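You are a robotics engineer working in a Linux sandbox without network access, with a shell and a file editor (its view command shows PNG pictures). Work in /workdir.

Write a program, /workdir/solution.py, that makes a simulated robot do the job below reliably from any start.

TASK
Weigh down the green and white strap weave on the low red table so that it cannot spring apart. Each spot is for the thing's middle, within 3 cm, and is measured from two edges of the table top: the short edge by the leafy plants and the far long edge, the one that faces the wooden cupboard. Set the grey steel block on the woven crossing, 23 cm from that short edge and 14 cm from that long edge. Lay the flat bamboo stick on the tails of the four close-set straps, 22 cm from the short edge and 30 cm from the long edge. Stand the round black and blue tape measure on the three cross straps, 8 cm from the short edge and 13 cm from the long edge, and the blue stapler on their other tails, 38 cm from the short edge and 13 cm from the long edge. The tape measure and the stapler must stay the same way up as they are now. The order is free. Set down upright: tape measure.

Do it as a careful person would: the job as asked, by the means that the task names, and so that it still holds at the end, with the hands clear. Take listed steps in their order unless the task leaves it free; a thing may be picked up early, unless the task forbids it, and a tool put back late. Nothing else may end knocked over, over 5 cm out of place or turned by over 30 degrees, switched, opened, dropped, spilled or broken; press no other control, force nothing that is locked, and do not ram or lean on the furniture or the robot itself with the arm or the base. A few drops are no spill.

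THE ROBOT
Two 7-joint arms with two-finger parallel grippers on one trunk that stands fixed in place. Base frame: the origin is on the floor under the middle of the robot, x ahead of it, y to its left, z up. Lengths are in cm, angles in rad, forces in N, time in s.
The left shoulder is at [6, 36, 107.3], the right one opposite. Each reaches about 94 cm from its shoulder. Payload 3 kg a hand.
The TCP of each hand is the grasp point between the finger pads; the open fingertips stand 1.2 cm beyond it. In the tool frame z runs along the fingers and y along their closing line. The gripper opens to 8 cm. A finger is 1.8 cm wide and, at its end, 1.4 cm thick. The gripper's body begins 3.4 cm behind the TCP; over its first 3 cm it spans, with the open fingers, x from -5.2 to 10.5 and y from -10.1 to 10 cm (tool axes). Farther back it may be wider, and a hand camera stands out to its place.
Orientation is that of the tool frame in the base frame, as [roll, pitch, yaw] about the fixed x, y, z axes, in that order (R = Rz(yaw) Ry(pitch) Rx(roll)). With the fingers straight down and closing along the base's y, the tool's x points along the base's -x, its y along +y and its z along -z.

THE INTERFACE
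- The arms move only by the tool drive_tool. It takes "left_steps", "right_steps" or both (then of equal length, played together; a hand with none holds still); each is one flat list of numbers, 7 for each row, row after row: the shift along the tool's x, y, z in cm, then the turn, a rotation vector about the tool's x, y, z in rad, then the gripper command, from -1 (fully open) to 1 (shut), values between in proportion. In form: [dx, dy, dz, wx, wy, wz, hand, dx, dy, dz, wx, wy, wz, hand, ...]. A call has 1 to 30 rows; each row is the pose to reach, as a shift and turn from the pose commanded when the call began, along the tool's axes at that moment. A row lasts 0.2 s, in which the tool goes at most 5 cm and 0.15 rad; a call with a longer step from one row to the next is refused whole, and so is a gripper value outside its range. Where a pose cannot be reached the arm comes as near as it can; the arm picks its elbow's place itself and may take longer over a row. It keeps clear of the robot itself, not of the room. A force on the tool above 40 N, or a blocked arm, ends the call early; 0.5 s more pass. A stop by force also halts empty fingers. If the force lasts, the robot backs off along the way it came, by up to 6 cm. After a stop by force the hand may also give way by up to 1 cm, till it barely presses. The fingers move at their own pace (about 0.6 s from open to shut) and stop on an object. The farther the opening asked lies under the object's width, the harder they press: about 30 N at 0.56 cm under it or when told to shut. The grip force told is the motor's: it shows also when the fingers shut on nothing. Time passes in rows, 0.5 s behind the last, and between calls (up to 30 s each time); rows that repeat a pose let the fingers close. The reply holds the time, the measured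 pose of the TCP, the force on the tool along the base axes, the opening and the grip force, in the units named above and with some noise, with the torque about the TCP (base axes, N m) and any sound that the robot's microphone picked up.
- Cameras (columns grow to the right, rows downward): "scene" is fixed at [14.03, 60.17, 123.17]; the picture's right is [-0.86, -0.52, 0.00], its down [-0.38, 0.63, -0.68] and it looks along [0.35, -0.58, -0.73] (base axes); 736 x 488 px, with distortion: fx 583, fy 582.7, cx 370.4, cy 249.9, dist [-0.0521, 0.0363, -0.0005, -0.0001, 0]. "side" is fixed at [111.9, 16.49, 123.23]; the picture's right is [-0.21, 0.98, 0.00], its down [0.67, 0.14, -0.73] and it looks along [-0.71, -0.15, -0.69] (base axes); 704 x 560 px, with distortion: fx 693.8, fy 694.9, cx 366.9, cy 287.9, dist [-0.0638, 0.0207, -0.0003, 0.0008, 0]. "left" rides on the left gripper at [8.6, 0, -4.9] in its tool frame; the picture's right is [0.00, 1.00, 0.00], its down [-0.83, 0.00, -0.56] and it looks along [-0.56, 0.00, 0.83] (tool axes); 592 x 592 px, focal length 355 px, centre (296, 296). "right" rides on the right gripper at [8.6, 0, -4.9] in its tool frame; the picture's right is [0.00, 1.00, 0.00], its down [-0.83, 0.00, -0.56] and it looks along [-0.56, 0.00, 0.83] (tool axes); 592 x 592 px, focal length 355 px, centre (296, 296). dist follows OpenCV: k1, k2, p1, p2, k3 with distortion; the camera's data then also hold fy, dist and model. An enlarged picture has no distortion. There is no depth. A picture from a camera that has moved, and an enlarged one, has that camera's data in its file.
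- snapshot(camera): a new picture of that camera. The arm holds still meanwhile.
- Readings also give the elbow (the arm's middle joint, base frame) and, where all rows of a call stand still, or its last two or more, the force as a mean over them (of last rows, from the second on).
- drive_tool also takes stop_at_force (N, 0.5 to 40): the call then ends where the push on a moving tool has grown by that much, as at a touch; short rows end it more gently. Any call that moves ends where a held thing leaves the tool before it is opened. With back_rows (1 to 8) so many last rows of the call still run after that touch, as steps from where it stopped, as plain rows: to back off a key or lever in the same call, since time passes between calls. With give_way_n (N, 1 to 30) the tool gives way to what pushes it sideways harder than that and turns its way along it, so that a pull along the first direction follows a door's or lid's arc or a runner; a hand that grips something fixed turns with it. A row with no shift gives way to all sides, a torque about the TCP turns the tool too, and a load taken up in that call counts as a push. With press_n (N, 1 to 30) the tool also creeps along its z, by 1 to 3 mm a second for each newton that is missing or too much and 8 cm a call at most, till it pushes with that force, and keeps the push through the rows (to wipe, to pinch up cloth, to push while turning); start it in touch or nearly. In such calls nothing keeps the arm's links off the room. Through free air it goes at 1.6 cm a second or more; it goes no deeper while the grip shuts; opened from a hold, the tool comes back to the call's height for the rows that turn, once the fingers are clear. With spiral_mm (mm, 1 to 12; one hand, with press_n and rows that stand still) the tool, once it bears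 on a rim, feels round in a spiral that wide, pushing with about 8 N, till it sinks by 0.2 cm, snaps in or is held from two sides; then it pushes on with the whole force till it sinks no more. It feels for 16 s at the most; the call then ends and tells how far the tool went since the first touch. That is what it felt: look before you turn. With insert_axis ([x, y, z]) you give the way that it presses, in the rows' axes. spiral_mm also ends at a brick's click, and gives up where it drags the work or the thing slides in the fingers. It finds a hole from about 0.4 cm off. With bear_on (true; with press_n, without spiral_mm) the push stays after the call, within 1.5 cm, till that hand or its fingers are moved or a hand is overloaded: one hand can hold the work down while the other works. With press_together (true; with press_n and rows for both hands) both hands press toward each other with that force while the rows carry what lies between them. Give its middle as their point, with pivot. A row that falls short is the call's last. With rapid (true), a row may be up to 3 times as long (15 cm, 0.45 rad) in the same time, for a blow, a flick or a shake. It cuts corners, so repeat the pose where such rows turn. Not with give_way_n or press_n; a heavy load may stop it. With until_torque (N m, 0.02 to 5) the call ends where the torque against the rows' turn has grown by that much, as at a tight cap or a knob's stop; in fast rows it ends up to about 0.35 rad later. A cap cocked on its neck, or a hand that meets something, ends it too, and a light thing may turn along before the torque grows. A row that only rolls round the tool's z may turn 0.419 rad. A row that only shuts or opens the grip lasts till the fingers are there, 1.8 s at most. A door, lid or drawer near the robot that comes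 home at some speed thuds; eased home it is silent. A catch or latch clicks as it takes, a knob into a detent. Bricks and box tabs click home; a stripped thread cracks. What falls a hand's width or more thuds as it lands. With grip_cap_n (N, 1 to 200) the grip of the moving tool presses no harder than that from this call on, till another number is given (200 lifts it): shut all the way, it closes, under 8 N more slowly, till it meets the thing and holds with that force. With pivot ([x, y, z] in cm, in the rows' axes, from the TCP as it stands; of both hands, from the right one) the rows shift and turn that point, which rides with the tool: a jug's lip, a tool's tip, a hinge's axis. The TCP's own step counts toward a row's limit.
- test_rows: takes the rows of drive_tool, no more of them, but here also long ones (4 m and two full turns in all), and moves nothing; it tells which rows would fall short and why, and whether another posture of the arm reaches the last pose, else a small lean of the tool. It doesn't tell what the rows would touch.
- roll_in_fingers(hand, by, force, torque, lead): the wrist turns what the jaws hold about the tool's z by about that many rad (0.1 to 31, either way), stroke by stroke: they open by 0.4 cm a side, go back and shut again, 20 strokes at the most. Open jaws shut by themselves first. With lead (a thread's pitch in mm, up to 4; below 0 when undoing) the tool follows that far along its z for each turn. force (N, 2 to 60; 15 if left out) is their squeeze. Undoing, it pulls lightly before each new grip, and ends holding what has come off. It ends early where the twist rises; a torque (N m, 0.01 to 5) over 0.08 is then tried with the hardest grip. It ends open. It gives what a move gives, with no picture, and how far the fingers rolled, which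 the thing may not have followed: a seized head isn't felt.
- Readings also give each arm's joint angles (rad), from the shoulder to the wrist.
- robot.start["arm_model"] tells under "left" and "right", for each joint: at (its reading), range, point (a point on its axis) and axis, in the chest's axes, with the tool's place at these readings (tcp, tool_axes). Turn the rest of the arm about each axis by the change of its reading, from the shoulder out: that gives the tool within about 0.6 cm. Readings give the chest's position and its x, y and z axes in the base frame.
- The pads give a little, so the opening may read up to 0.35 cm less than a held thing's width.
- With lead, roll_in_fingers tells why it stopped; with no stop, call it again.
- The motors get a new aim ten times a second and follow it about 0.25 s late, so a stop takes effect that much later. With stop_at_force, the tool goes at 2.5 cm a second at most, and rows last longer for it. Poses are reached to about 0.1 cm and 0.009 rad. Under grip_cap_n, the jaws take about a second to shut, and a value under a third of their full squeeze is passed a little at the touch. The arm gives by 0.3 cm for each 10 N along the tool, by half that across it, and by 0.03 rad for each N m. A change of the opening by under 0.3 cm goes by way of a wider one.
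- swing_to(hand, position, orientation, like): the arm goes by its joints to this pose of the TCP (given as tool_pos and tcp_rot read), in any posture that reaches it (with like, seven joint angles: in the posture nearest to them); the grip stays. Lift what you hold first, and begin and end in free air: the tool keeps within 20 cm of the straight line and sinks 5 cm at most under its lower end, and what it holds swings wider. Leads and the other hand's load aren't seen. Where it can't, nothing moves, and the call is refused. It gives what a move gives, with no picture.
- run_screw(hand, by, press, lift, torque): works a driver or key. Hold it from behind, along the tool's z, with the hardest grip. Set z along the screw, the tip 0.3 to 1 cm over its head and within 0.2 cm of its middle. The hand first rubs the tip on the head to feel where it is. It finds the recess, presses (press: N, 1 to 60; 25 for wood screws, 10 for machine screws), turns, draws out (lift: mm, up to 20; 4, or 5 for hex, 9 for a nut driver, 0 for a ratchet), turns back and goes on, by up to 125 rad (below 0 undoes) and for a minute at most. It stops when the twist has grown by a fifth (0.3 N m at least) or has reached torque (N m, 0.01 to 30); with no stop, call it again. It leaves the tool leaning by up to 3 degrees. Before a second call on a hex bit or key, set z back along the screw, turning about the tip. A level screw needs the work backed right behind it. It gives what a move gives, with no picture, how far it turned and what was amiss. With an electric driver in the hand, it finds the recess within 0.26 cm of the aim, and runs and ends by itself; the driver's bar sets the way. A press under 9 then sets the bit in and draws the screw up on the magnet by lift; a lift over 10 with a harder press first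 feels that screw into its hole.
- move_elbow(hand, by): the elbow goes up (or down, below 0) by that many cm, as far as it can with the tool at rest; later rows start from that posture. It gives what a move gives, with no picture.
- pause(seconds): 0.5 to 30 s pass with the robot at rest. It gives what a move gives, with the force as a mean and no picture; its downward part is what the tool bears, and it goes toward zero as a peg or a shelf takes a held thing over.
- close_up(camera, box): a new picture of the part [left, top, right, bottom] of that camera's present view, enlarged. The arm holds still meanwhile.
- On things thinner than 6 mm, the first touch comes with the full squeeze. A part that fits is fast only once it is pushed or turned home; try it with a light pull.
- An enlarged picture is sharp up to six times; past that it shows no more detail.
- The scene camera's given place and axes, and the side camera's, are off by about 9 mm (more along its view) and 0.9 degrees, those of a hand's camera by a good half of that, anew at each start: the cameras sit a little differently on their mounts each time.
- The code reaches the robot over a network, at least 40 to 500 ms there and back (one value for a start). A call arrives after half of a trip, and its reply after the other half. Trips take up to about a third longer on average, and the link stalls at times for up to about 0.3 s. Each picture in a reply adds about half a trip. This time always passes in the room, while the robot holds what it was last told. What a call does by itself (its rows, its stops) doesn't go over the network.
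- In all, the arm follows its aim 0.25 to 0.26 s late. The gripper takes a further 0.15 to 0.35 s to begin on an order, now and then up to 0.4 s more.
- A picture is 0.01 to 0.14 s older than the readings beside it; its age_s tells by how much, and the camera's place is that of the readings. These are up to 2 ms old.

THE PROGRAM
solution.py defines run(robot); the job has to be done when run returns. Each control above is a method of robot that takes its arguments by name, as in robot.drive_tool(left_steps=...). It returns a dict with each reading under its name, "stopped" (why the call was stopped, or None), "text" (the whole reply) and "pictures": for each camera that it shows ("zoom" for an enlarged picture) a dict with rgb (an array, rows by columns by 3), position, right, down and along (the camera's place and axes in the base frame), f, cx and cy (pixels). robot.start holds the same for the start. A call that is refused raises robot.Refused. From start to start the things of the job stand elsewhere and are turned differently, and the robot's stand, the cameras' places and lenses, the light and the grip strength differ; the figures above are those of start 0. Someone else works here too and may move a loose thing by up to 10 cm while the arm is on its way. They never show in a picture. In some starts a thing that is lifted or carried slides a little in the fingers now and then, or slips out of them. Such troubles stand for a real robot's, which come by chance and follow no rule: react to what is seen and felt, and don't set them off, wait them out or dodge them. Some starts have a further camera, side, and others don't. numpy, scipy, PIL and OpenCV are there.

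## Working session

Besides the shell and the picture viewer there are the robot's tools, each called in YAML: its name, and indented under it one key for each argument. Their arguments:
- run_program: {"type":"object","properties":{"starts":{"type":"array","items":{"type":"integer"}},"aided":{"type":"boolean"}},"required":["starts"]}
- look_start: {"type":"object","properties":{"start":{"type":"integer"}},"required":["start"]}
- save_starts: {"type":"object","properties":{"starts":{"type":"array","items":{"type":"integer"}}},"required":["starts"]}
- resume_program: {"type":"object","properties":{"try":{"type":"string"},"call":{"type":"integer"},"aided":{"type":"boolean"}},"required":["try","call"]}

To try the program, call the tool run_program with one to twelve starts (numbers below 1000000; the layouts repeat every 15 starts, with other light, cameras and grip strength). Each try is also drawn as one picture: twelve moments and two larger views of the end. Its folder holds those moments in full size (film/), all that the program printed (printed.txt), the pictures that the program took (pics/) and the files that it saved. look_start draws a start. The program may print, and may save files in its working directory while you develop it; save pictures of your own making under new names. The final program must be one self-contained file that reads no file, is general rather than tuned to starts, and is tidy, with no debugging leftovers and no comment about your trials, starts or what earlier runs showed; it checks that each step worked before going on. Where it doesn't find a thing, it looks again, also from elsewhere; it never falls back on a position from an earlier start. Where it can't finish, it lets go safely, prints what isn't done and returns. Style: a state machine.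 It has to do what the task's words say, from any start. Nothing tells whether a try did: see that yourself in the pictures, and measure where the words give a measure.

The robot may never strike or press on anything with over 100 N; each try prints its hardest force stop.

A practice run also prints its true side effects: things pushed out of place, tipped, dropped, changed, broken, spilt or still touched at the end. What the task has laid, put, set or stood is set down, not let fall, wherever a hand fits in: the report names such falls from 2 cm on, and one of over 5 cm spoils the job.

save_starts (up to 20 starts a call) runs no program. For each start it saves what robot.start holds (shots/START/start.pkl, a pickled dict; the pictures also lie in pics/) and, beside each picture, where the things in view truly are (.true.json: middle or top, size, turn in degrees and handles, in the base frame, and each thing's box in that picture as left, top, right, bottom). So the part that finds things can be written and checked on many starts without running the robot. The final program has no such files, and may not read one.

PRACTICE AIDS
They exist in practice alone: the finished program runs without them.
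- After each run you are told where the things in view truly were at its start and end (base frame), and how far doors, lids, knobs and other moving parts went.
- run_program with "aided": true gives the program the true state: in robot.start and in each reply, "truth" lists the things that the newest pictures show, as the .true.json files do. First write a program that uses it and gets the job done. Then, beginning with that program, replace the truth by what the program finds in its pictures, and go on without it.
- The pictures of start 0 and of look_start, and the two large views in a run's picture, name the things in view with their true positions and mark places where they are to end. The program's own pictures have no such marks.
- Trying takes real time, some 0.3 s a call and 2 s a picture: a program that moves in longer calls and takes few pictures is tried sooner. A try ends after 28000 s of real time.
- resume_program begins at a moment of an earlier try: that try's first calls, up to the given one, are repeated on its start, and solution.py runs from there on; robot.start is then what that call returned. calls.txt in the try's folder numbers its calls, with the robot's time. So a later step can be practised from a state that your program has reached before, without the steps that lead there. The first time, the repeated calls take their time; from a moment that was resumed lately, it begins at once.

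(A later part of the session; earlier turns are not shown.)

run_program:
  starts: [70,71,72,73,77,78,80,82,84,86,87,89]

```text
start 70: the program ran to its end; ended at 201 s after 130 calls; force stops 0; side effects: none; picture: runs/019_start70/film.png
truly, at the start (base frame, cm): steel weight middle [69.2, 29.1, 53.3], turned 90.0 degrees; red table top top [50.0, 5.0, 52.0], turned 88.0 degrees; bamboo packing stick middle [35.1, -12.8, 52.5], turned 90.0 degrees; tape measure middle [41.3, 5.2, 55.3], turned 90.0 degrees; stapler middle [34.1, 10.1, 53.7], turned 90.0 degrees; far cross strap on the red table middle [56.8, -8.8, 52.2]; first long strap on the red table middle [57.6, -6.9, 52.1]; second long strap on the red table middle [53.7, -5.8, 52.1]; middle cross strap on the red table middle [59.8, -5.7, 52.1]; third long strap on the red table middle [59.2, -3.3, 52.6]; near cross strap on the red table middle [63.0, -2.9, 52.3]; fourth long strap on the red table middle [56.1, -1.5, 52.1]; spare strap on the red table middle [44.5, 14.7, 52.1]; low table middle [50.0, 5.0, 26.0], turned 88.0 degrees; stapler arm middle [34.1, 10.3, 56.2], turned to -0.0 degrees (shut 0.0, open 9.0)
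truly, at the end (base frame, cm): steel weight middle [57.3, -3.2, 53.4], turned 88.0 degrees; red table top top [50.0, 5.0, 52.0], turned 88.0 degrees; bamboo packing stick middle [41.1, -3.9, 52.5], turned 88.0 degrees; tape measure middle [57.7, -18.5, 55.4], turned -2.0 degrees; stapler middle [58.6, 11.7, 53.7], turned 179.0 degrees; stapler arm middle [58.4, 11.7, 56.2], turned to -0.0 degrees (shut 0.0, open 9.0); far cross strap on the red table middle [56.8, -8.8, 52.1]; spare strap on the red table middle [44.5, 14.8, 52.1]; second long strap on the red table middle [53.7, -5.8, 52.1]; first long strap on the red table middle [57.6, -6.9, 52.0]; middle cross strap on the red table middle [59.8, -5.7, 52.1]; third long strap on the red table middle [59.2, -3.3, 52.4]; fourth long strap on the red table middle [56.1, -1.5, 52.0]; near cross strap on the red table middle [63.0, -2.9, 52.3]; low table middle [50.0, 5.0, 26.0], turned 88.0 degrees
truly, parts that move: stapler arm turns from 0 (shut) to 9 (open) degrees: -0 at the start, -0 to -0 on the way, -0 at the end
Done: the tape measure is 0.2 cm from its spot.
Done: the steel block is 0.4 cm from its spot.
Done: the stapler is 0.3 cm from its spot.
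Done: the bamboo stick is 0.2 cm from its spot.

start 71: the program ran to its end; ended at 202 s after 133 calls; force stops 0; side effects: none; picture: runs/019_start71/film.png
truly, at the start (base frame, cm): steel weight middle [35.8, 24.1, 53.2], turned 90.0 degrees; red table top top [55.0, 0.0, 52.0], turned 88.0 degrees; bamboo packing stick middle [36.8, -18.1, 52.4], turned 90.0 degrees; tape measure middle [50.1, 1.7, 55.3], turned 90.0 degrees; stapler middle [42.0, 23.0, 53.6], turned 90.0 degrees; spare strap on the red table middle [49.5, 9.7, 52.1]; stapler arm middle [42.0, 23.1, 56.1], turned to -0.0 degrees (shut 0.0, open 9.0); second long strap on the red table middle [58.7, -10.8, 52.1]; far cross strap on the red table middle [61.8, -13.8, 52.2]; first long strap on the red table middle [62.6, -12.0, 52.1]; fourth long strap on the red table middle [61.1, -6.6, 52.1]; third long strap on the red table middle [64.2, -8.4, 52.6]; middle cross strap on the red table middle [64.8, -10.7, 52.1]; low table middle [55.0, 0.0, 26.0], turned 88.0 degrees; near cross strap on the red table middle [68.0, -7.9, 52.3]
truly, at the end (base frame, cm): steel weight middle [62.3, -8.5, 53.4], turned 89.0 degrees; red table top top [55.0, 0.0, 52.0], turned 88.0 degrees; bamboo packing stick middle [46.3, -9.9, 52.5], turned 89.0 degrees; tape measure middle [63.0, -23.6, 55.4], turned -1.0 degrees; stapler middle [63.9, 6.1, 53.7], turned 179.0 degrees; stapler arm middle [63.8, 6.1, 56.2], turned to -0.0 degrees (shut 0.0, open 9.0); far cross strap on the red table middle [61.8, -13.8, 52.1]; second long strap on the red table middle [58.7, -10.8, 52.1]; spare strap on the red table middle [49.5, 9.7, 52.1]; first long strap on the red table middle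 [62.6, -11.9, 52.0]; middle cross strap on the red table middle [64.8, -10.7, 52.1]; third long strap on the red table middle [64.2, -8.4, 52.4]; fourth long strap on the red table middle [61.1, -6.6, 52.0]; near cross strap on the red table middle [68.0, -7.9, 52.3]; low table middle [55.0, 0.0, 26.0], turned 88.0 degrees
truly, parts that move: stapler arm turns from 0 (shut) to 9 (open) degrees: -0 at the start, -0 to -0 on the way, -0 at the end
Done: the tape measure is 0.2 cm from its spot.
Done: the steel block is 0.2 cm from its spot.
Done: the stapler is 0.3 cm from its spot.
Done: the bamboo stick is 0.7 cm from its spot.

start 72: the program ran to its end; ended at 372 s after 195 calls; force stops 0; side effects: none; picture: runs/019_start72/film.png
truly, at the start (base frame, cm): steel weight middle [68.4, 2.2, 53.2], turned 90.0 degrees; red table top top [50.0, -5.0, 52.0], turned 88.0 degrees; bamboo packing stick middle [30.2, -28.7, 52.4], turned 90.0 degrees; tape measure middle [46.6, 11.0, 55.3], turned 90.0 degrees; stapler middle [31.5, 10.3, 53.6], turned 90.0 degrees; far cross strap on the red table middle [56.8, -18.8, 52.2]; second long strap on the red table middle [53.7, -15.8, 52.1]; first long strap on the red table middle [57.6, -16.9, 52.1]; middle cross strap on the red table middle [59.8, -15.7, 52.1]; third long strap on the red table middle [59.2, -13.3, 52.6]; fourth long strap on the red table middle [56.1, -11.5, 52.1]; spare strap on the red table middle [44.5, 4.7, 52.1]; near cross strap on the red table middle [63.0, -12.9, 52.3]; stapler arm middle [31.5, 10.5, 56.1], turned to -0.0 degrees (shut 0.0, open 9.0); low table middle [50.0, -5.0, 26.0], turned 88.0 degrees
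truly, at the end (base frame, cm): steel weight middle [57.4, -13.5, 53.4], turned 88.0 degrees; red table top top [50.0, -5.0, 52.0], turned 88.0 degrees; bamboo packing stick middle [41.3, -14.0, 52.4], turned 88.0 degrees; tape measure middle [58.0, -28.4, 55.4], turned -2.0 degrees; stapler middle [58.9, 1.4, 53.7], turned 178.0 degrees; far cross strap on the red table middle [56.8, -18.8, 52.1]; stapler arm middle [58.8, 1.4, 56.2], turned to -0.0 degrees (shut 0.0, open 9.0); second long strap on the red table middle [53.7, -15.8, 52.1]; spare strap on the red table middle [44.5, 4.7, 52.1]; first long strap on the red table middle [57.7, -17.1, 52.0]; middle cross strap on the red table middle [59.8, -15.7, 52.1]; third long strap on the red table middle [59.3, -13.4, 52.4]; fourth long strap on the red table middle [56.2, -11.5, 52.0]; near cross strap on the red table middle [63.0, -12.9, 52.3]; low table middle [50.0, -5.0, 26.0], turned 88.0 degrees
truly, parts that move: stapler arm turns from 0 (shut) to 9 (open) degrees: -0 at the start, -0 to -0 on the way, -0 at the end
The tape measure slipped out of the fingers.
The stapler slipped out of the fingers.
Done: the tape measure is 0.4 cm from its spot.
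Done: the steel block is 0.2 cm from its spot.
Done: the stapler is 0.0 cm from its spot.
Done: the bamboo stick is 0.1 cm from its spot.

start 73: the program ran to its end; ended at 195 s after 131 calls; force stops 0; side effects: none; picture: runs/019_start73/film.png
truly, at the start (base frame, cm): steel weight middle [53.1, 25.6, 53.2], turned 90.0 degrees; red table top top [55.0, 5.0, 52.0], turned 88.0 degrees; bamboo packing stick middle [44.9, -19.2, 52.3], turned 90.0 degrees; tape measure middle [51.5, 9.4, 55.3], turned 90.0 degrees; stapler middle [41.8, 27.2, 53.6], turned 90.0 degrees; far cross strap on the red table middle [61.8, -8.8, 52.2]; first long strap on the red table middle [62.6, -6.9, 52.1]; second long strap on the red table middle [58.7, -5.8, 52.1]; middle cross strap on the red table middle [64.8, -5.7, 52.1]; stapler arm middle [41.8, 27.4, 56.1], turned to -0.0 degrees (shut 0.0, open 9.0); third long strap on the red table middle [64.2, -3.3, 52.6]; fourth long strap on the red table middle [61.1, -1.5, 52.1]; near cross strap on the red table middle [68.0, -2.9, 52.3]; spare strap on the red table middle [49.5, 14.7, 52.1]; low table middle [55.0, 5.0, 26.0], turned 88.0 degrees
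truly, at the end (base frame, cm): steel weight middle [62.5, -4.0, 53.4], turned 88.0 degrees; red table top top [55.0, 5.0, 52.0], turned 88.0 degrees; bamboo packing stick middle [46.5, -4.5, 52.5], turned 88.0 degrees; tape measure middle [62.9, -19.2, 55.4], turned -2.0 degrees; stapler middle [63.8, 10.9, 53.7], turned 178.0 degrees; stapler arm middle [63.7, 10.9, 56.2], turned to -0.0 degrees (shut 0.0, open 9.0); far cross strap on the red table middle [61.8, -8.8, 52.1]; spare strap on the red table middle [49.5, 14.7, 52.1]; second long strap on the red table middle [58.7, -5.8, 52.1]; first long strap on the red table middle [62.6, -6.9, 52.0]; middle cross strap on the red table middle [64.8, -5.7, 52.1]; third long strap on the red table middle [64.2, -3.3, 52.4]; fourth long strap on the red table middle [61.1, -1.5, 52.0]; near cross strap on the red table middle [68.0, -2.9, 52.3]; low table middle [55.0, 5.0, 26.0], turned 88.0 degrees
truly, parts that move: stapler arm turns from 0 (shut) to 9 (open) degrees: -0 at the start, -0 to -0 on the way, -0 at the end
Done: the tape measure is 0.1 cm from its spot.
Done: the steel block is 0.0 cm from its spot.
Done: the stapler is 0.2 cm from its spot.
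Done: the bamboo stick is 0.1 cm from its spot.

start 77: the program ran to its end; ended at 234 s after 159 calls; force stops 0; side effects: none; picture: runs/019_start77/film.png
truly, at the start (base frame, cm): steel weight middle [57.8, 11.0, 53.3], turned 90.0 degrees; red table top top [60.0, 0.0, 52.0], turned 88.0 degrees; bamboo packing stick middle [40.2, -22.0, 52.4], turned 90.0 degrees; tape measure middle [45.7, 3.7, 55.4], turned 90.0 degrees; stapler middle [52.3, 11.5, 53.7], turned 90.0 degrees; stapler arm middle [52.3, 11.7, 56.2], turned to -0.0 degrees (shut 0.0, open 9.0); spare strap on the red table middle [54.5, 9.7, 52.1]; far cross strap on the red table middle [66.8, -13.8, 52.2]; second long strap on the red table middle [63.7, -10.8, 52.1]; first long strap on the red table middle [67.6, -11.9, 52.1]; middle cross strap on the red table middle [69.8, -10.7, 52.1]; third long strap on the red table middle [69.2, -8.3, 52.6]; fourth long strap on the red table middle [66.1, -6.5, 52.1]; low table middle [60.0, 0.0, 26.0], turned 88.0 degrees; near cross strap on the red table middle [73.0, -7.9, 52.3]
truly, at the end (base frame, cm): steel weight middle [67.5, -8.8, 53.4], turned 89.0 degrees; red table top top [60.0, 0.0, 52.0], turned 88.0 degrees; bamboo packing stick middle [51.5, -9.2, 52.5], turned 89.0 degrees; tape measure middle [68.0, -23.6, 55.4], turned -2.0 degrees; stapler middle [68.9, 6.4, 53.7], turned 179.0 degrees; stapler arm middle [68.7, 6.4, 56.2], turned to -0.0 degrees (shut 0.0, open 9.0); far cross strap on the red table middle [66.8, -13.8, 52.1]; second long strap on the red table middle [63.7, -10.8, 52.1]; spare strap on the red table middle [54.5, 9.7, 52.1]; first long strap on the red table middle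 [67.6, -11.9, 52.0]; middle cross strap on the red table middle [69.8, -10.7, 52.1]; third long strap on the red table middle [69.2, -8.3, 52.4]; fourth long strap on the red table middle [66.1, -6.5, 52.0]; near cross strap on the red table middle [73.0, -7.9, 52.3]; low table middle [60.0, 0.0, 26.0], turned 88.0 degrees
truly, parts that move: stapler arm turns from 0 (shut) to 9 (open) degrees: -0 at the start, -0 to -0 on the way, -0 at the end
Done: the tape measure is 0.2 cm from its spot.
Done: the steel block is 0.2 cm from its spot.
Done: the stapler is 0.1 cm from its spot.
Done: the bamboo stick is 0.2 cm from its spot.

start 78: the program ran to its end; ended at 236 s after 130 calls; force stops 0; side effects: none; picture: runs/019_start78/film.png
truly, at the start (base frame, cm): steel weight middle [49.8, 25.6, 53.2], turned 90.0 degrees; red table top top [50.0, 0.0, 52.0], turned 88.0 degrees; bamboo packing stick middle [31.1, -9.0, 52.4], turned 90.0 degrees; tape measure middle [47.1, 13.0, 55.4], turned 90.0 degrees; stapler middle [35.3, 17.9, 53.6], turned 90.0 degrees; far cross strap on the red table middle [56.8, -13.8, 52.2]; first long strap on the red table middle [57.6, -11.9, 52.1]; middle cross strap on the red table middle [59.8, -10.7, 52.1]; third long strap on the red table middle [59.2, -8.3, 52.6]; near cross strap on the red table middle [63.0, -7.9, 52.3]; second long strap on the red table middle [53.7, -10.8, 52.1]; stapler arm middle [35.3, 18.1, 56.1], turned to -0.0 degrees (shut 0.0, open 9.0); spare strap on the red table middle [44.5, 9.7, 52.1]; fourth long strap on the red table middle [56.1, -6.5, 52.1]; low table middle [50.0, 0.0, 26.0], turned 88.0 degrees
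truly, at the end (base frame, cm): steel weight middle [57.5, -8.5, 53.4], turned 88.0 degrees; red table top top [50.0, 0.0, 52.0], turned 88.0 degrees; bamboo packing stick middle [41.4, -9.2, 52.5], turned 89.0 degrees; tape measure middle [58.1, -23.5, 55.4], turned -1.0 degrees; stapler middle [58.9, 6.6, 53.7], turned -1.0 degrees; far cross strap on the red table middle [56.8, -13.8, 52.1]; stapler arm middle [59.1, 6.6, 56.2], turned to -0.0 degrees (shut 0.0, open 9.0); second long strap on the red table middle [53.7, -10.8, 52.1]; first long strap on the red table middle [57.6, -11.9, 52.0]; spare strap on the red table middle [44.5, 9.7, 52.1]; middle cross strap on the red table middle [59.8, -10.7, 52.1]; third long strap on the red table middle [59.2, -8.4, 52.4]; fourth long strap on the red table middle [56.1, -6.5, 52.0]; near cross strap on the red table middle [63.0, -7.9, 52.3]; low table middle [50.0, 0.0, 26.0], turned 88.0 degrees
truly, parts that move: stapler arm turns from 0 (shut) to 9 (open) degrees: -0 at the start, -0 to -0 on the way, -0 at the end
Done: the tape measure is 0.3 cm from its spot.
Done: the steel block is 0.1 cm from its spot.
Done: the stapler is 0.3 cm from its spot.
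Done: the bamboo stick is 0.1 cm from its spot.

start 80: the program ran to its end; ended at 252 s after 136 calls; force stops 0; side effects: none; picture: runs/019_start80/film.png
truly, at the start (base frame, cm): steel weight middle [49.6, 14.0, 53.2], turned 90.0 degrees; red table top top [55.0, -5.0, 52.0], turned 88.0 degrees; bamboo packing stick middle [36.8, -22.6, 52.4], turned 91.0 degrees; tape measure middle [53.4, 1.2, 55.4], turned 90.0 degrees; stapler middle [44.3, 20.9, 53.6], turned 90.0 degrees; stapler arm middle [44.3, 21.1, 56.1], turned to -0.0 degrees (shut 0.0, open 9.0); spare strap on the red table middle [49.5, 4.7, 52.1]; far cross strap on the red table middle [61.8, -18.8, 52.2]; first long strap on the red table middle [62.6, -16.9, 52.1]; second long strap on the red table middle [58.7, -15.8, 52.1]; middle cross strap on the red table middle [64.8, -15.7, 52.1]; third long strap on the red table middle [64.2, -13.3, 52.6]; fourth long strap on the red table middle [61.1, -11.5, 52.1]; near cross strap on the red table middle [68.0, -12.9, 52.3]; low table middle [55.0, -5.0, 26.0], turned 88.0 degrees
truly, at the end (base frame, cm): steel weight middle [62.4, -13.5, 53.4], turned 89.0 degrees; red table top top [55.0, -5.0, 52.0], turned 88.0 degrees; bamboo packing stick middle [46.4, -14.2, 52.5], turned 89.0 degrees; tape measure middle [63.0, -28.6, 55.4], turned -2.0 degrees; stapler middle [63.7, 1.4, 53.7], turned 179.0 degrees; stapler arm middle [63.6, 1.4, 56.2], turned to -0.0 degrees (shut 0.0, open 9.0); far cross strap on the red table middle [61.8, -18.8, 52.1]; second long strap on the red table middle [58.7, -15.8, 52.1]; spare strap on the red table middle [49.5, 4.7, 52.1]; first long strap on the red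 table middle [62.6, -16.9, 52.0]; middle cross strap on the red table middle [64.8, -15.7, 52.1]; third long strap on the red table middle [64.2, -13.3, 52.4]; fourth long strap on the red table middle [61.1, -11.5, 52.0]; near cross strap on the red table middle [68.0, -12.9, 52.3]; low table middle [55.0, -5.0, 26.0], turned 88.0 degrees
truly, parts that move: stapler arm turns from 0 (shut) to 9 (open) degrees: -0 at the start, -0 to -0 on the way, -0 at the end
Done: the tape measure is 0.2 cm from its spot.
Done: the steel block is 0.1 cm from its spot.
Done: the stapler is 0.2 cm from its spot.
Done: the bamboo stick is 0.0 cm from its spot.

start 82: the program ran to its end; ended at 224 s after 153 calls; force stops 0; side effects: none; picture: runs/019_start82/film.png
truly, at the start (base frame, cm): steel weight middle [48.3, 25.8, 53.2], turned 90.0 degrees; red table top top [45.0, 0.0, 52.0], turned 88.0 degrees; bamboo packing stick middle [45.5, -21.4, 52.4], turned 91.0 degrees; tape measure middle [31.6, 3.1, 55.4], turned 90.0 degrees; stapler middle [39.7, 15.6, 53.6], turned 90.0 degrees; far cross strap on the red table middle [51.8, -13.8, 52.2]; first long strap on the red table middle [52.6, -12.0, 52.1]; second long strap on the red table middle [48.6, -10.8, 52.1]; middle cross strap on the red table middle [54.8, -10.7, 52.1]; third long strap on the red table middle [54.2, -8.4, 52.6]; fourth long strap on the red table middle [51.1, -6.6, 52.1]; near cross strap on the red table middle [58.0, -7.9, 52.3]; stapler arm middle [39.7, 15.8, 56.1], turned to -0.0 degrees (shut 0.0, open 9.0); low table middle [45.0, 0.0, 26.0], turned 88.0 degrees; spare strap on the red table middle [39.5, 9.7, 52.1]
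truly, at the end (base frame, cm): steel weight middle [52.5, -8.4, 53.4], turned 88.0 degrees; red table top top [45.0, 0.0, 52.0], turned 88.0 degrees; bamboo packing stick middle [36.2, -9.2, 52.5], turned 89.0 degrees; tape measure middle [53.0, -23.4, 55.4], turned -2.0 degrees; stapler middle [53.8, 6.6, 53.7], turned -1.0 degrees; stapler arm middle [53.9, 6.6, 56.2], turned to -0.0 degrees (shut 0.0, open 9.0); far cross strap on the red table middle [51.8, -13.8, 52.1]; spare strap on the red table middle [39.7, 9.6, 52.1]; second long strap on the red table middle [48.6, -10.9, 52.1]; first long strap on the red table middle [52.6, -12.0, 52.0]; middle cross strap on the red table middle [54.8, -10.7, 52.1]; third long strap on the red table middle [54.2, -8.4, 52.4]; fourth long strap on the red table middle [51.1, -6.6, 52.0]; near cross strap on the red table middle [58.0, -7.9, 52.3]; low table middle [45.0, 0.0, 26.0], turned 88.0 degrees
truly, parts that move: stapler arm turns from 0 (shut) to 9 (open) degrees: -0 at the start, -0 to -0 on the way, -0 at the end
The stapler slipped out of the fingers.
Done: the tape measure is 0.3 cm from its spot.
Done: the steel block is 0.2 cm from its spot.
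Done: the stapler is 0.2 cm from its spot.
Done: the bamboo stick is 0.2 cm from its spot.

start 84: the program ran to its end; ended at 248 s after 165 calls; force stops 0; side effects: none; picture: runs/019_start84/film.png
truly, at the start (base frame, cm): steel weight middle [60.1, 20.0, 53.2], turned 90.0 degrees; red table top top [55.0, -5.0, 52.0], turned 88.0 degrees; bamboo packing stick middle [36.8, -29.2, 52.3], turned 90.0 degrees; tape measure middle [45.7, 0.9, 55.4], turned 90.0 degrees; stapler middle [37.4, -1.3, 53.7], turned 90.0 degrees; far cross strap on the red table middle [61.8, -18.8, 52.2]; first long strap on the red table middle [62.6, -17.0, 52.1]; second long strap on the red table middle [58.7, -15.8, 52.1]; spare strap on the red table middle [49.5, 4.7, 52.1]; middle cross strap on the red table middle [64.8, -15.7, 52.1]; third long strap on the red table middle [64.2, -13.4, 52.6]; fourth long strap on the red table middle [61.1, -11.6, 52.1]; near cross strap on the red table middle [68.0, -12.9, 52.3]; stapler arm middle [37.4, -1.2, 56.2], turned to -0.0 degrees (shut 0.0, open 9.0); low table middle [55.0, -5.0, 26.0], turned 88.0 degrees
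truly, at the end (base frame, cm): steel weight middle [62.4, -13.5, 53.4], turned 89.0 degrees; red table top top [55.0, -5.0, 52.0], turned 88.0 degrees; bamboo packing stick middle [46.3, -14.1, 52.5], turned 89.0 degrees; tape measure middle [62.8, -28.7, 55.4], turned -1.0 degrees; stapler middle [63.6, 1.3, 53.7], turned 179.0 degrees; stapler arm middle [63.5, 1.3, 56.2], turned to -0.0 degrees (shut 0.0, open 9.0); far cross strap on the red table middle [61.8, -18.8, 52.1]; second long strap on the red table middle [58.7, -15.8, 52.1]; spare strap on the red table middle [49.6, 4.7, 52.1]; first long strap on the red table middle [62.6, -17.0, 52.0]; middle cross strap on the red table middle [64.8, -15.7, 52.1]; third long strap on the red table middle [64.2, -13.4, 52.4]; fourth long strap on the red table middle [61.1, -11.6, 52.0]; near cross strap on the red table middle [68.0, -12.9, 52.3]; low table middle [55.0, -5.0, 26.0], turned 88.0 degrees
truly, parts that move: stapler arm turns from 0 (shut) to 9 (open) degrees: -0 at the start, -0 to -0 on the way, -0 at the end
Done: the tape measure is 0.1 cm from its spot.
Done: the steel block is 0.2 cm from its spot.
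Done: the stapler is 0.2 cm from its spot.
Done: the bamboo stick is 0.1 cm from its spot.

start 86: the program ran to its end; ended at 202 s after 132 calls; force stops 0; side effects: none; picture: runs/019_start86/film.png
truly, at the start (base frame, cm): steel weight middle [35.8, 24.1, 53.2], turned 90.0 degrees; red table top top [55.0, 0.0, 52.0], turned 88.0 degrees; bamboo packing stick middle [36.8, -18.1, 52.4], turned 90.0 degrees; tape measure middle [50.1, 1.7, 55.3], turned 90.0 degrees; stapler middle [42.0, 23.0, 53.6], turned 90.0 degrees; second long strap on the red table middle [58.7, -10.8, 52.1]; far cross strap on the red table middle [61.8, -13.8, 52.2]; first long strap on the red table middle [62.6, -11.9, 52.1]; fourth long strap on the red table middle [61.1, -6.5, 52.1]; third long strap on the red table middle [64.2, -8.3, 52.6]; middle cross strap on the red table middle [64.8, -10.7, 52.1]; near cross strap on the red table middle [68.0, -7.9, 52.3]; stapler arm middle [42.0, 23.2, 56.1], turned to -0.0 degrees (shut 0.0, open 9.0); low table middle [55.0, 0.0, 26.0], turned 88.0 degrees; spare strap on the red table middle [49.5, 9.7, 52.1]
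truly, at the end (base frame, cm): steel weight middle [62.5, -8.7, 53.4], turned 89.0 degrees; red table top top [55.0, 0.0, 52.0], turned 88.0 degrees; bamboo packing stick middle [46.5, -9.3, 52.5], turned 88.0 degrees; tape measure middle [62.8, -23.7, 55.4], turned -1.0 degrees; stapler middle [64.2, 6.4, 53.7], turned 178.0 degrees; stapler arm middle [64.1, 6.4, 56.2], turned to -0.0 degrees (shut 0.0, open 9.0); far cross strap on the red table middle [61.8, -13.8, 52.1]; second long strap on the red table middle [58.7, -10.8, 52.1]; spare strap on the red table middle [49.5, 9.7, 52.1]; first long strap on the red table middle [62.6, -11.9, 52.0]; middle cross strap on the red table middle [64.8, -10.7, 52.1]; third long strap on the red table middle [64.2, -8.3, 52.4]; fourth long strap on the red table middle [61.1, -6.5, 52.0]; near cross strap on the red table middle [68.0, -7.9, 52.3]; low table middle [55.0, 0.0, 26.0], turned 88.0 degrees
truly, parts that move: stapler arm turns from 0 (shut) to 9 (open) degrees: -0 at the start, -0 to -0 on the way, -0 at the end
Done: the tape measure is 0.1 cm from its spot.
Done: the steel block is 0.1 cm from its spot.
Done: the stapler is 0.4 cm from its spot.
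Done: the bamboo stick is 0.2 cm from its spot.

start 87: the program ran to its end; ended at 285 s after 157 calls; force stops 0; side effects: none; picture: runs/019_start87/film.png
truly, at the start (base frame, cm): steel weight middle [68.4, 2.2, 53.2], turned 90.0 degrees; red table top top [50.0, -5.0, 52.0], turned 88.0 degrees; bamboo packing stick middle [30.2, -28.7, 52.4], turned 90.0 degrees; tape measure middle [46.6, 11.0, 55.3], turned 90.0 degrees; stapler middle [31.5, 10.3, 53.6], turned 90.0 degrees; far cross strap on the red table middle [56.8, -18.8, 52.2]; first long strap on the red table middle [57.6, -17.0, 52.1]; spare strap on the red table middle [44.5, 4.7, 52.1]; second long strap on the red table middle [53.7, -15.8, 52.1]; middle cross strap on the red table middle [59.8, -15.7, 52.1]; third long strap on the red table middle [59.2, -13.4, 52.6]; near cross strap on the red table middle [63.0, -12.9, 52.3]; fourth long strap on the red table middle [56.1, -11.6, 52.1]; stapler arm middle [31.5, 10.4, 56.1], turned to -0.0 degrees (shut 0.0, open 9.0); low table middle [50.0, -5.0, 26.0], turned 88.0 degrees
truly, at the end (base frame, cm): steel weight middle [57.6, -13.5, 53.4], turned 88.0 degrees; red table top top [50.0, -5.0, 52.0], turned 88.0 degrees; bamboo packing stick middle [41.5, -14.4, 52.5], turned 87.0 degrees; tape measure middle [57.8, -28.8, 55.4], turned -2.0 degrees; stapler middle [59.1, 1.4, 53.7], turned -3.0 degrees; stapler arm middle [59.2, 1.4, 56.2], turned to -0.0 degrees (shut 0.0, open 9.0); far cross strap on the red table middle [56.8, -18.8, 52.1]; second long strap on the red table middle [53.7, -15.8, 52.1]; spare strap on the red table middle [44.5, 4.7, 52.1]; first long strap on the red table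 middle [57.6, -16.9, 52.0]; middle cross strap on the red table middle [59.8, -15.7, 52.1]; third long strap on the red table middle [59.2, -13.4, 52.4]; fourth long strap on the red table middle [56.1, -11.6, 52.0]; near cross strap on the red table middle [63.0, -12.9, 52.3]; low table middle [50.0, -5.0, 26.0], turned 88.0 degrees
truly, parts that move: stapler arm turns from 0 (shut) to 9 (open) degrees: -0 at the start, -0 to -0 on the way, -0 at the end
Done: the tape measure is 0.1 cm from its spot.
Done: the steel block is 0.2 cm from its spot.
Done: the stapler is 0.2 cm from its spot.
Done: the bamboo stick is 0.4 cm from its spot.

start 89: the program ran to its end; ended at 190 s after 130 calls; force stops 0; side effects: none; picture: runs/019_start89/film.png
truly, at the start (base frame, cm): steel weight middle [68.4, 5.4, 53.2], turned 90.0 degrees; red table top top [50.0, 0.0, 52.0], turned 88.0 degrees; bamboo packing stick middle [32.7, -20.6, 52.4], turned 90.0 degrees; tape measure middle [48.5, 13.5, 55.4], turned 90.0 degrees; stapler middle [34.6, 15.4, 53.6], turned 90.0 degrees; far cross strap on the red table middle [56.8, -13.8, 52.2]; first long strap on the red table middle [57.6, -11.9, 52.1]; second long strap on the red table middle [53.7, -10.8, 52.1]; middle cross strap on the red table middle [59.8, -10.7, 52.1]; third long strap on the red table middle [59.2, -8.3, 52.6]; spare strap on the red table middle [44.5, 9.7, 52.1]; fourth long strap on the red table middle [56.1, -6.5, 52.1]; near cross strap on the red table middle [63.0, -7.9, 52.3]; stapler arm middle [34.6, 15.6, 56.1], turned to -0.0 degrees (shut 0.0, open 9.0); low table middle [50.0, 0.0, 26.0], turned 88.0 degrees
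truly, at the end (base frame, cm): steel weight middle [57.5, -9.0, 53.4], turned 88.0 degrees; red table top top [50.0, 0.0, 52.0], turned 88.0 degrees; bamboo packing stick middle [41.2, -9.1, 52.5], turned 88.0 degrees; tape measure middle [58.2, -23.9, 55.4], turned -3.0 degrees; stapler middle [58.9, 6.3, 53.7], turned -2.0 degrees; stapler arm middle [59.0, 6.3, 56.2], turned to -0.0 degrees (shut 0.0, open 9.0); far cross strap on the red table middle [56.8, -13.8, 52.1]; spare strap on the red table middle [44.4, 9.7, 52.1]; second long strap on the red table middle [53.7, -10.8, 52.1]; first long strap on the red table middle [57.6, -11.9, 52.0]; middle cross strap on the red table middle [59.8, -10.7, 52.1]; third long strap on the red table middle [59.2, -8.3, 52.4]; fourth long strap on the red table middle [56.1, -6.5, 52.0]; near cross strap on the red table middle [63.0, -7.9, 52.3]; low table middle [50.0, 0.0, 26.0], turned 88.0 degrees
truly, parts that move: stapler arm turns from 0 (shut) to 9 (open) degrees: -0 at the start, -0 to -0 on the way, -0 at the end
Done: the tape measure is 0.3 cm from its spot.
Done: the steel block is 0.3 cm from its spot.
Done: the stapler is 0.1 cm from its spot.
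Done: the bamboo stick is 0.2 cm from its spot.
```

View /workdir/runs/019_start72/film.png

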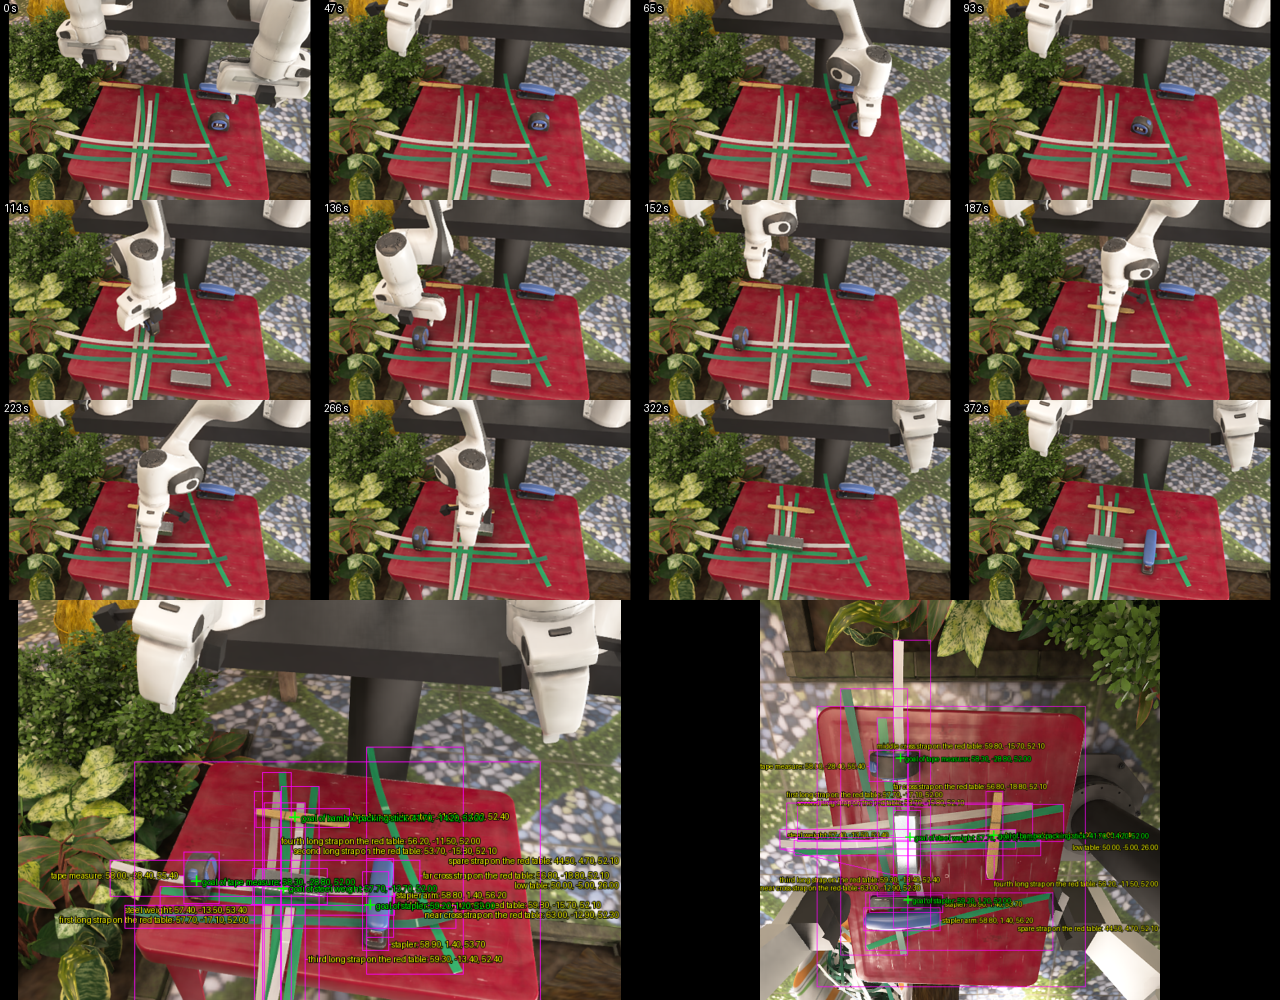

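```bash
cd /workdir && python3 - <<'E'
import cv2,glob,numpy as np
out=[]
for r in ('019_start72','019_start82'):
    fs=sorted(glob.glob(f'runs/{r}/pics/*_left.png')); gs=sorted(glob.glob(f'runs/{r}/pics/*_right.png'))
    out.append(np.hstack([cv2.imread(fs[-1]),cv2.imread(gs[-1])]))
cv2.imwrite('my/end_72_82.png',np.vstack(out))
G=np.array([(7.7,-8.7),(-8.3,-9.2),(8.3,-23.8),(9.2,6.2)])
R={2001:((55,0),(62.3,-8.9),(46.5,-8.8),(62.9,-23.6),(64.0,6.5)),3517:((45,0),(52.5,-8.5),(36.6,-9.2),(53.6,-23.6),(54.1,6.4)),
48213:((50,0),(57.3,-8.5),(41.3,-9.2),(58,-23.6),(59,6.3)),77002:((45,0),(52.5,-8.7),(36.6,-9.1),(52.9,-23.7),(54,6.3)),
130444:((55,-5),(62.6,-13.7),(46.5,-14.6),(63,-28.8),(64,1.2)),250019:((50,0),(57.5,-8.9),(41.4,-9.3),(57.9,-23.8),(58.9,6.2)),
391876:((55,-5),(62.6,-13.5),(46.6,-14),(62.9,-28.6),(64.5,1.2)),460305:((55,5),(62.6,-3.5),(46.5,-4.2),(62.9,-18.5),(64.2,11.4)),
583927:((45,0),(52.6,-8.6),(36.4,-9),(52.8,-23.7),(54,6.4)),671138:((55,-5),(62.5,-13.6),(46.4,-13.9),(62.6,-28.6),(63.9,1.4)),
805560:((55,5),(62.4,-3.5),(46.3,-4.1),(62.8,-18.6),(63.7,11.6)),999871:((55,-5),(62.6,-13.5),(46.4,-14),(63.1,-28.6),(64.1,1.3)),
70:((50,5),(57.3,-3.2),(41.1,-3.9),(57.7,-18.5),(58.6,11.7)),71:((55,0),(62.3,-8.5),(46.3,-9.9),(63,-23.6),(63.9,6.1)),
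72:((50,-5),(57.4,-13.5),(41.3,-14),(58,-28.4),(58.9,1.4)),73:((55,5),(62.5,-4),(46.5,-4.5),(62.9,-19.2),(63.8,10.9)),
77:((60,0),(67.5,-8.8),(51.5,-9.2),(68,-23.6),(68.9,6.4)),78:((50,0),(57.5,-8.5),(41.4,-9.2),(58.1,-23.5),(58.9,6.6)),
80:((55,-5),(62.4,-13.5),(46.4,-14.2),(63,-28.6),(63.7,1.4)),82:((45,0),(52.5,-8.4),(36.2,-9.2),(53,-23.4),(53.8,6.6)),
84:((55,-5),(62.4,-13.5),(46.3,-14.1),(62.8,-28.7),(63.6,1.3)),86:((55,0),(62.5,-8.7),(46.5,-9.3),(62.8,-23.7),(64.2,6.4)),
87:((50,-5),(57.6,-13.5),(41.5,-14.4),(57.8,-28.8),(59.1,1.4)),89:((50,0),(57.5,-9),(41.2,-9.1),(58.2,-23.9),(58.9,6.3))}
print('largest miss',max(np.linalg.norm(np.array(v[1:])-v[0]-G,axis=1).max() for v in R.values()).round(2))
E
md5sum solution.py runs/019_start89/solution.py
```

```text
largest miss 0.81
619df7929cc1ccf74670acbe7e8af41d  solution.py
619df7929cc1ccf74670acbe7e8af41d  runs/019_start89/solution.py
```

View /workdir/my/end_72_82.png

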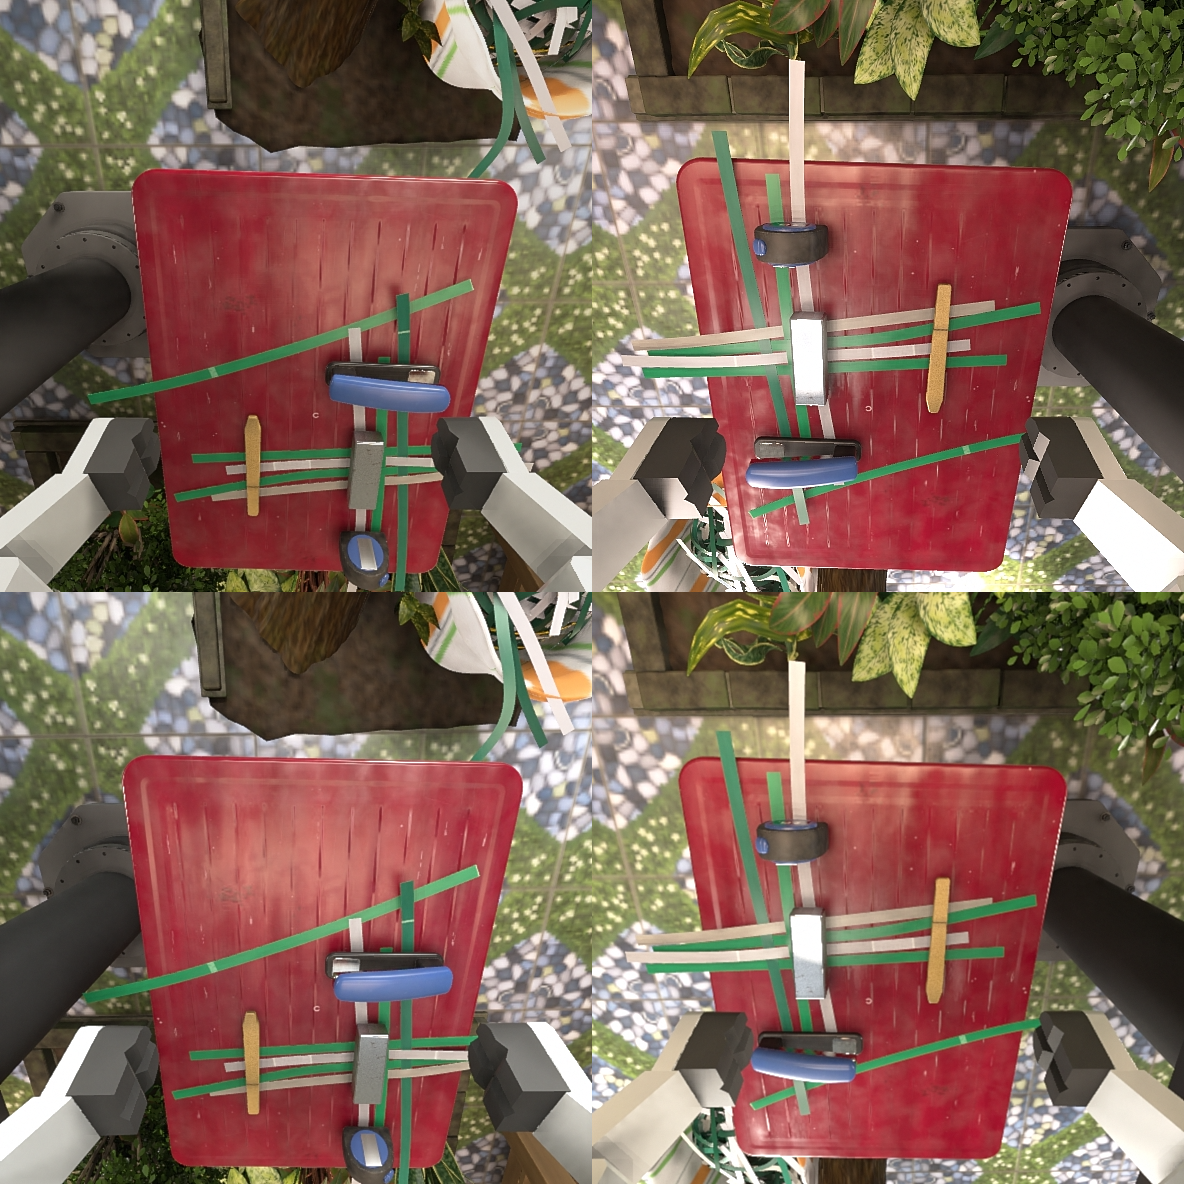

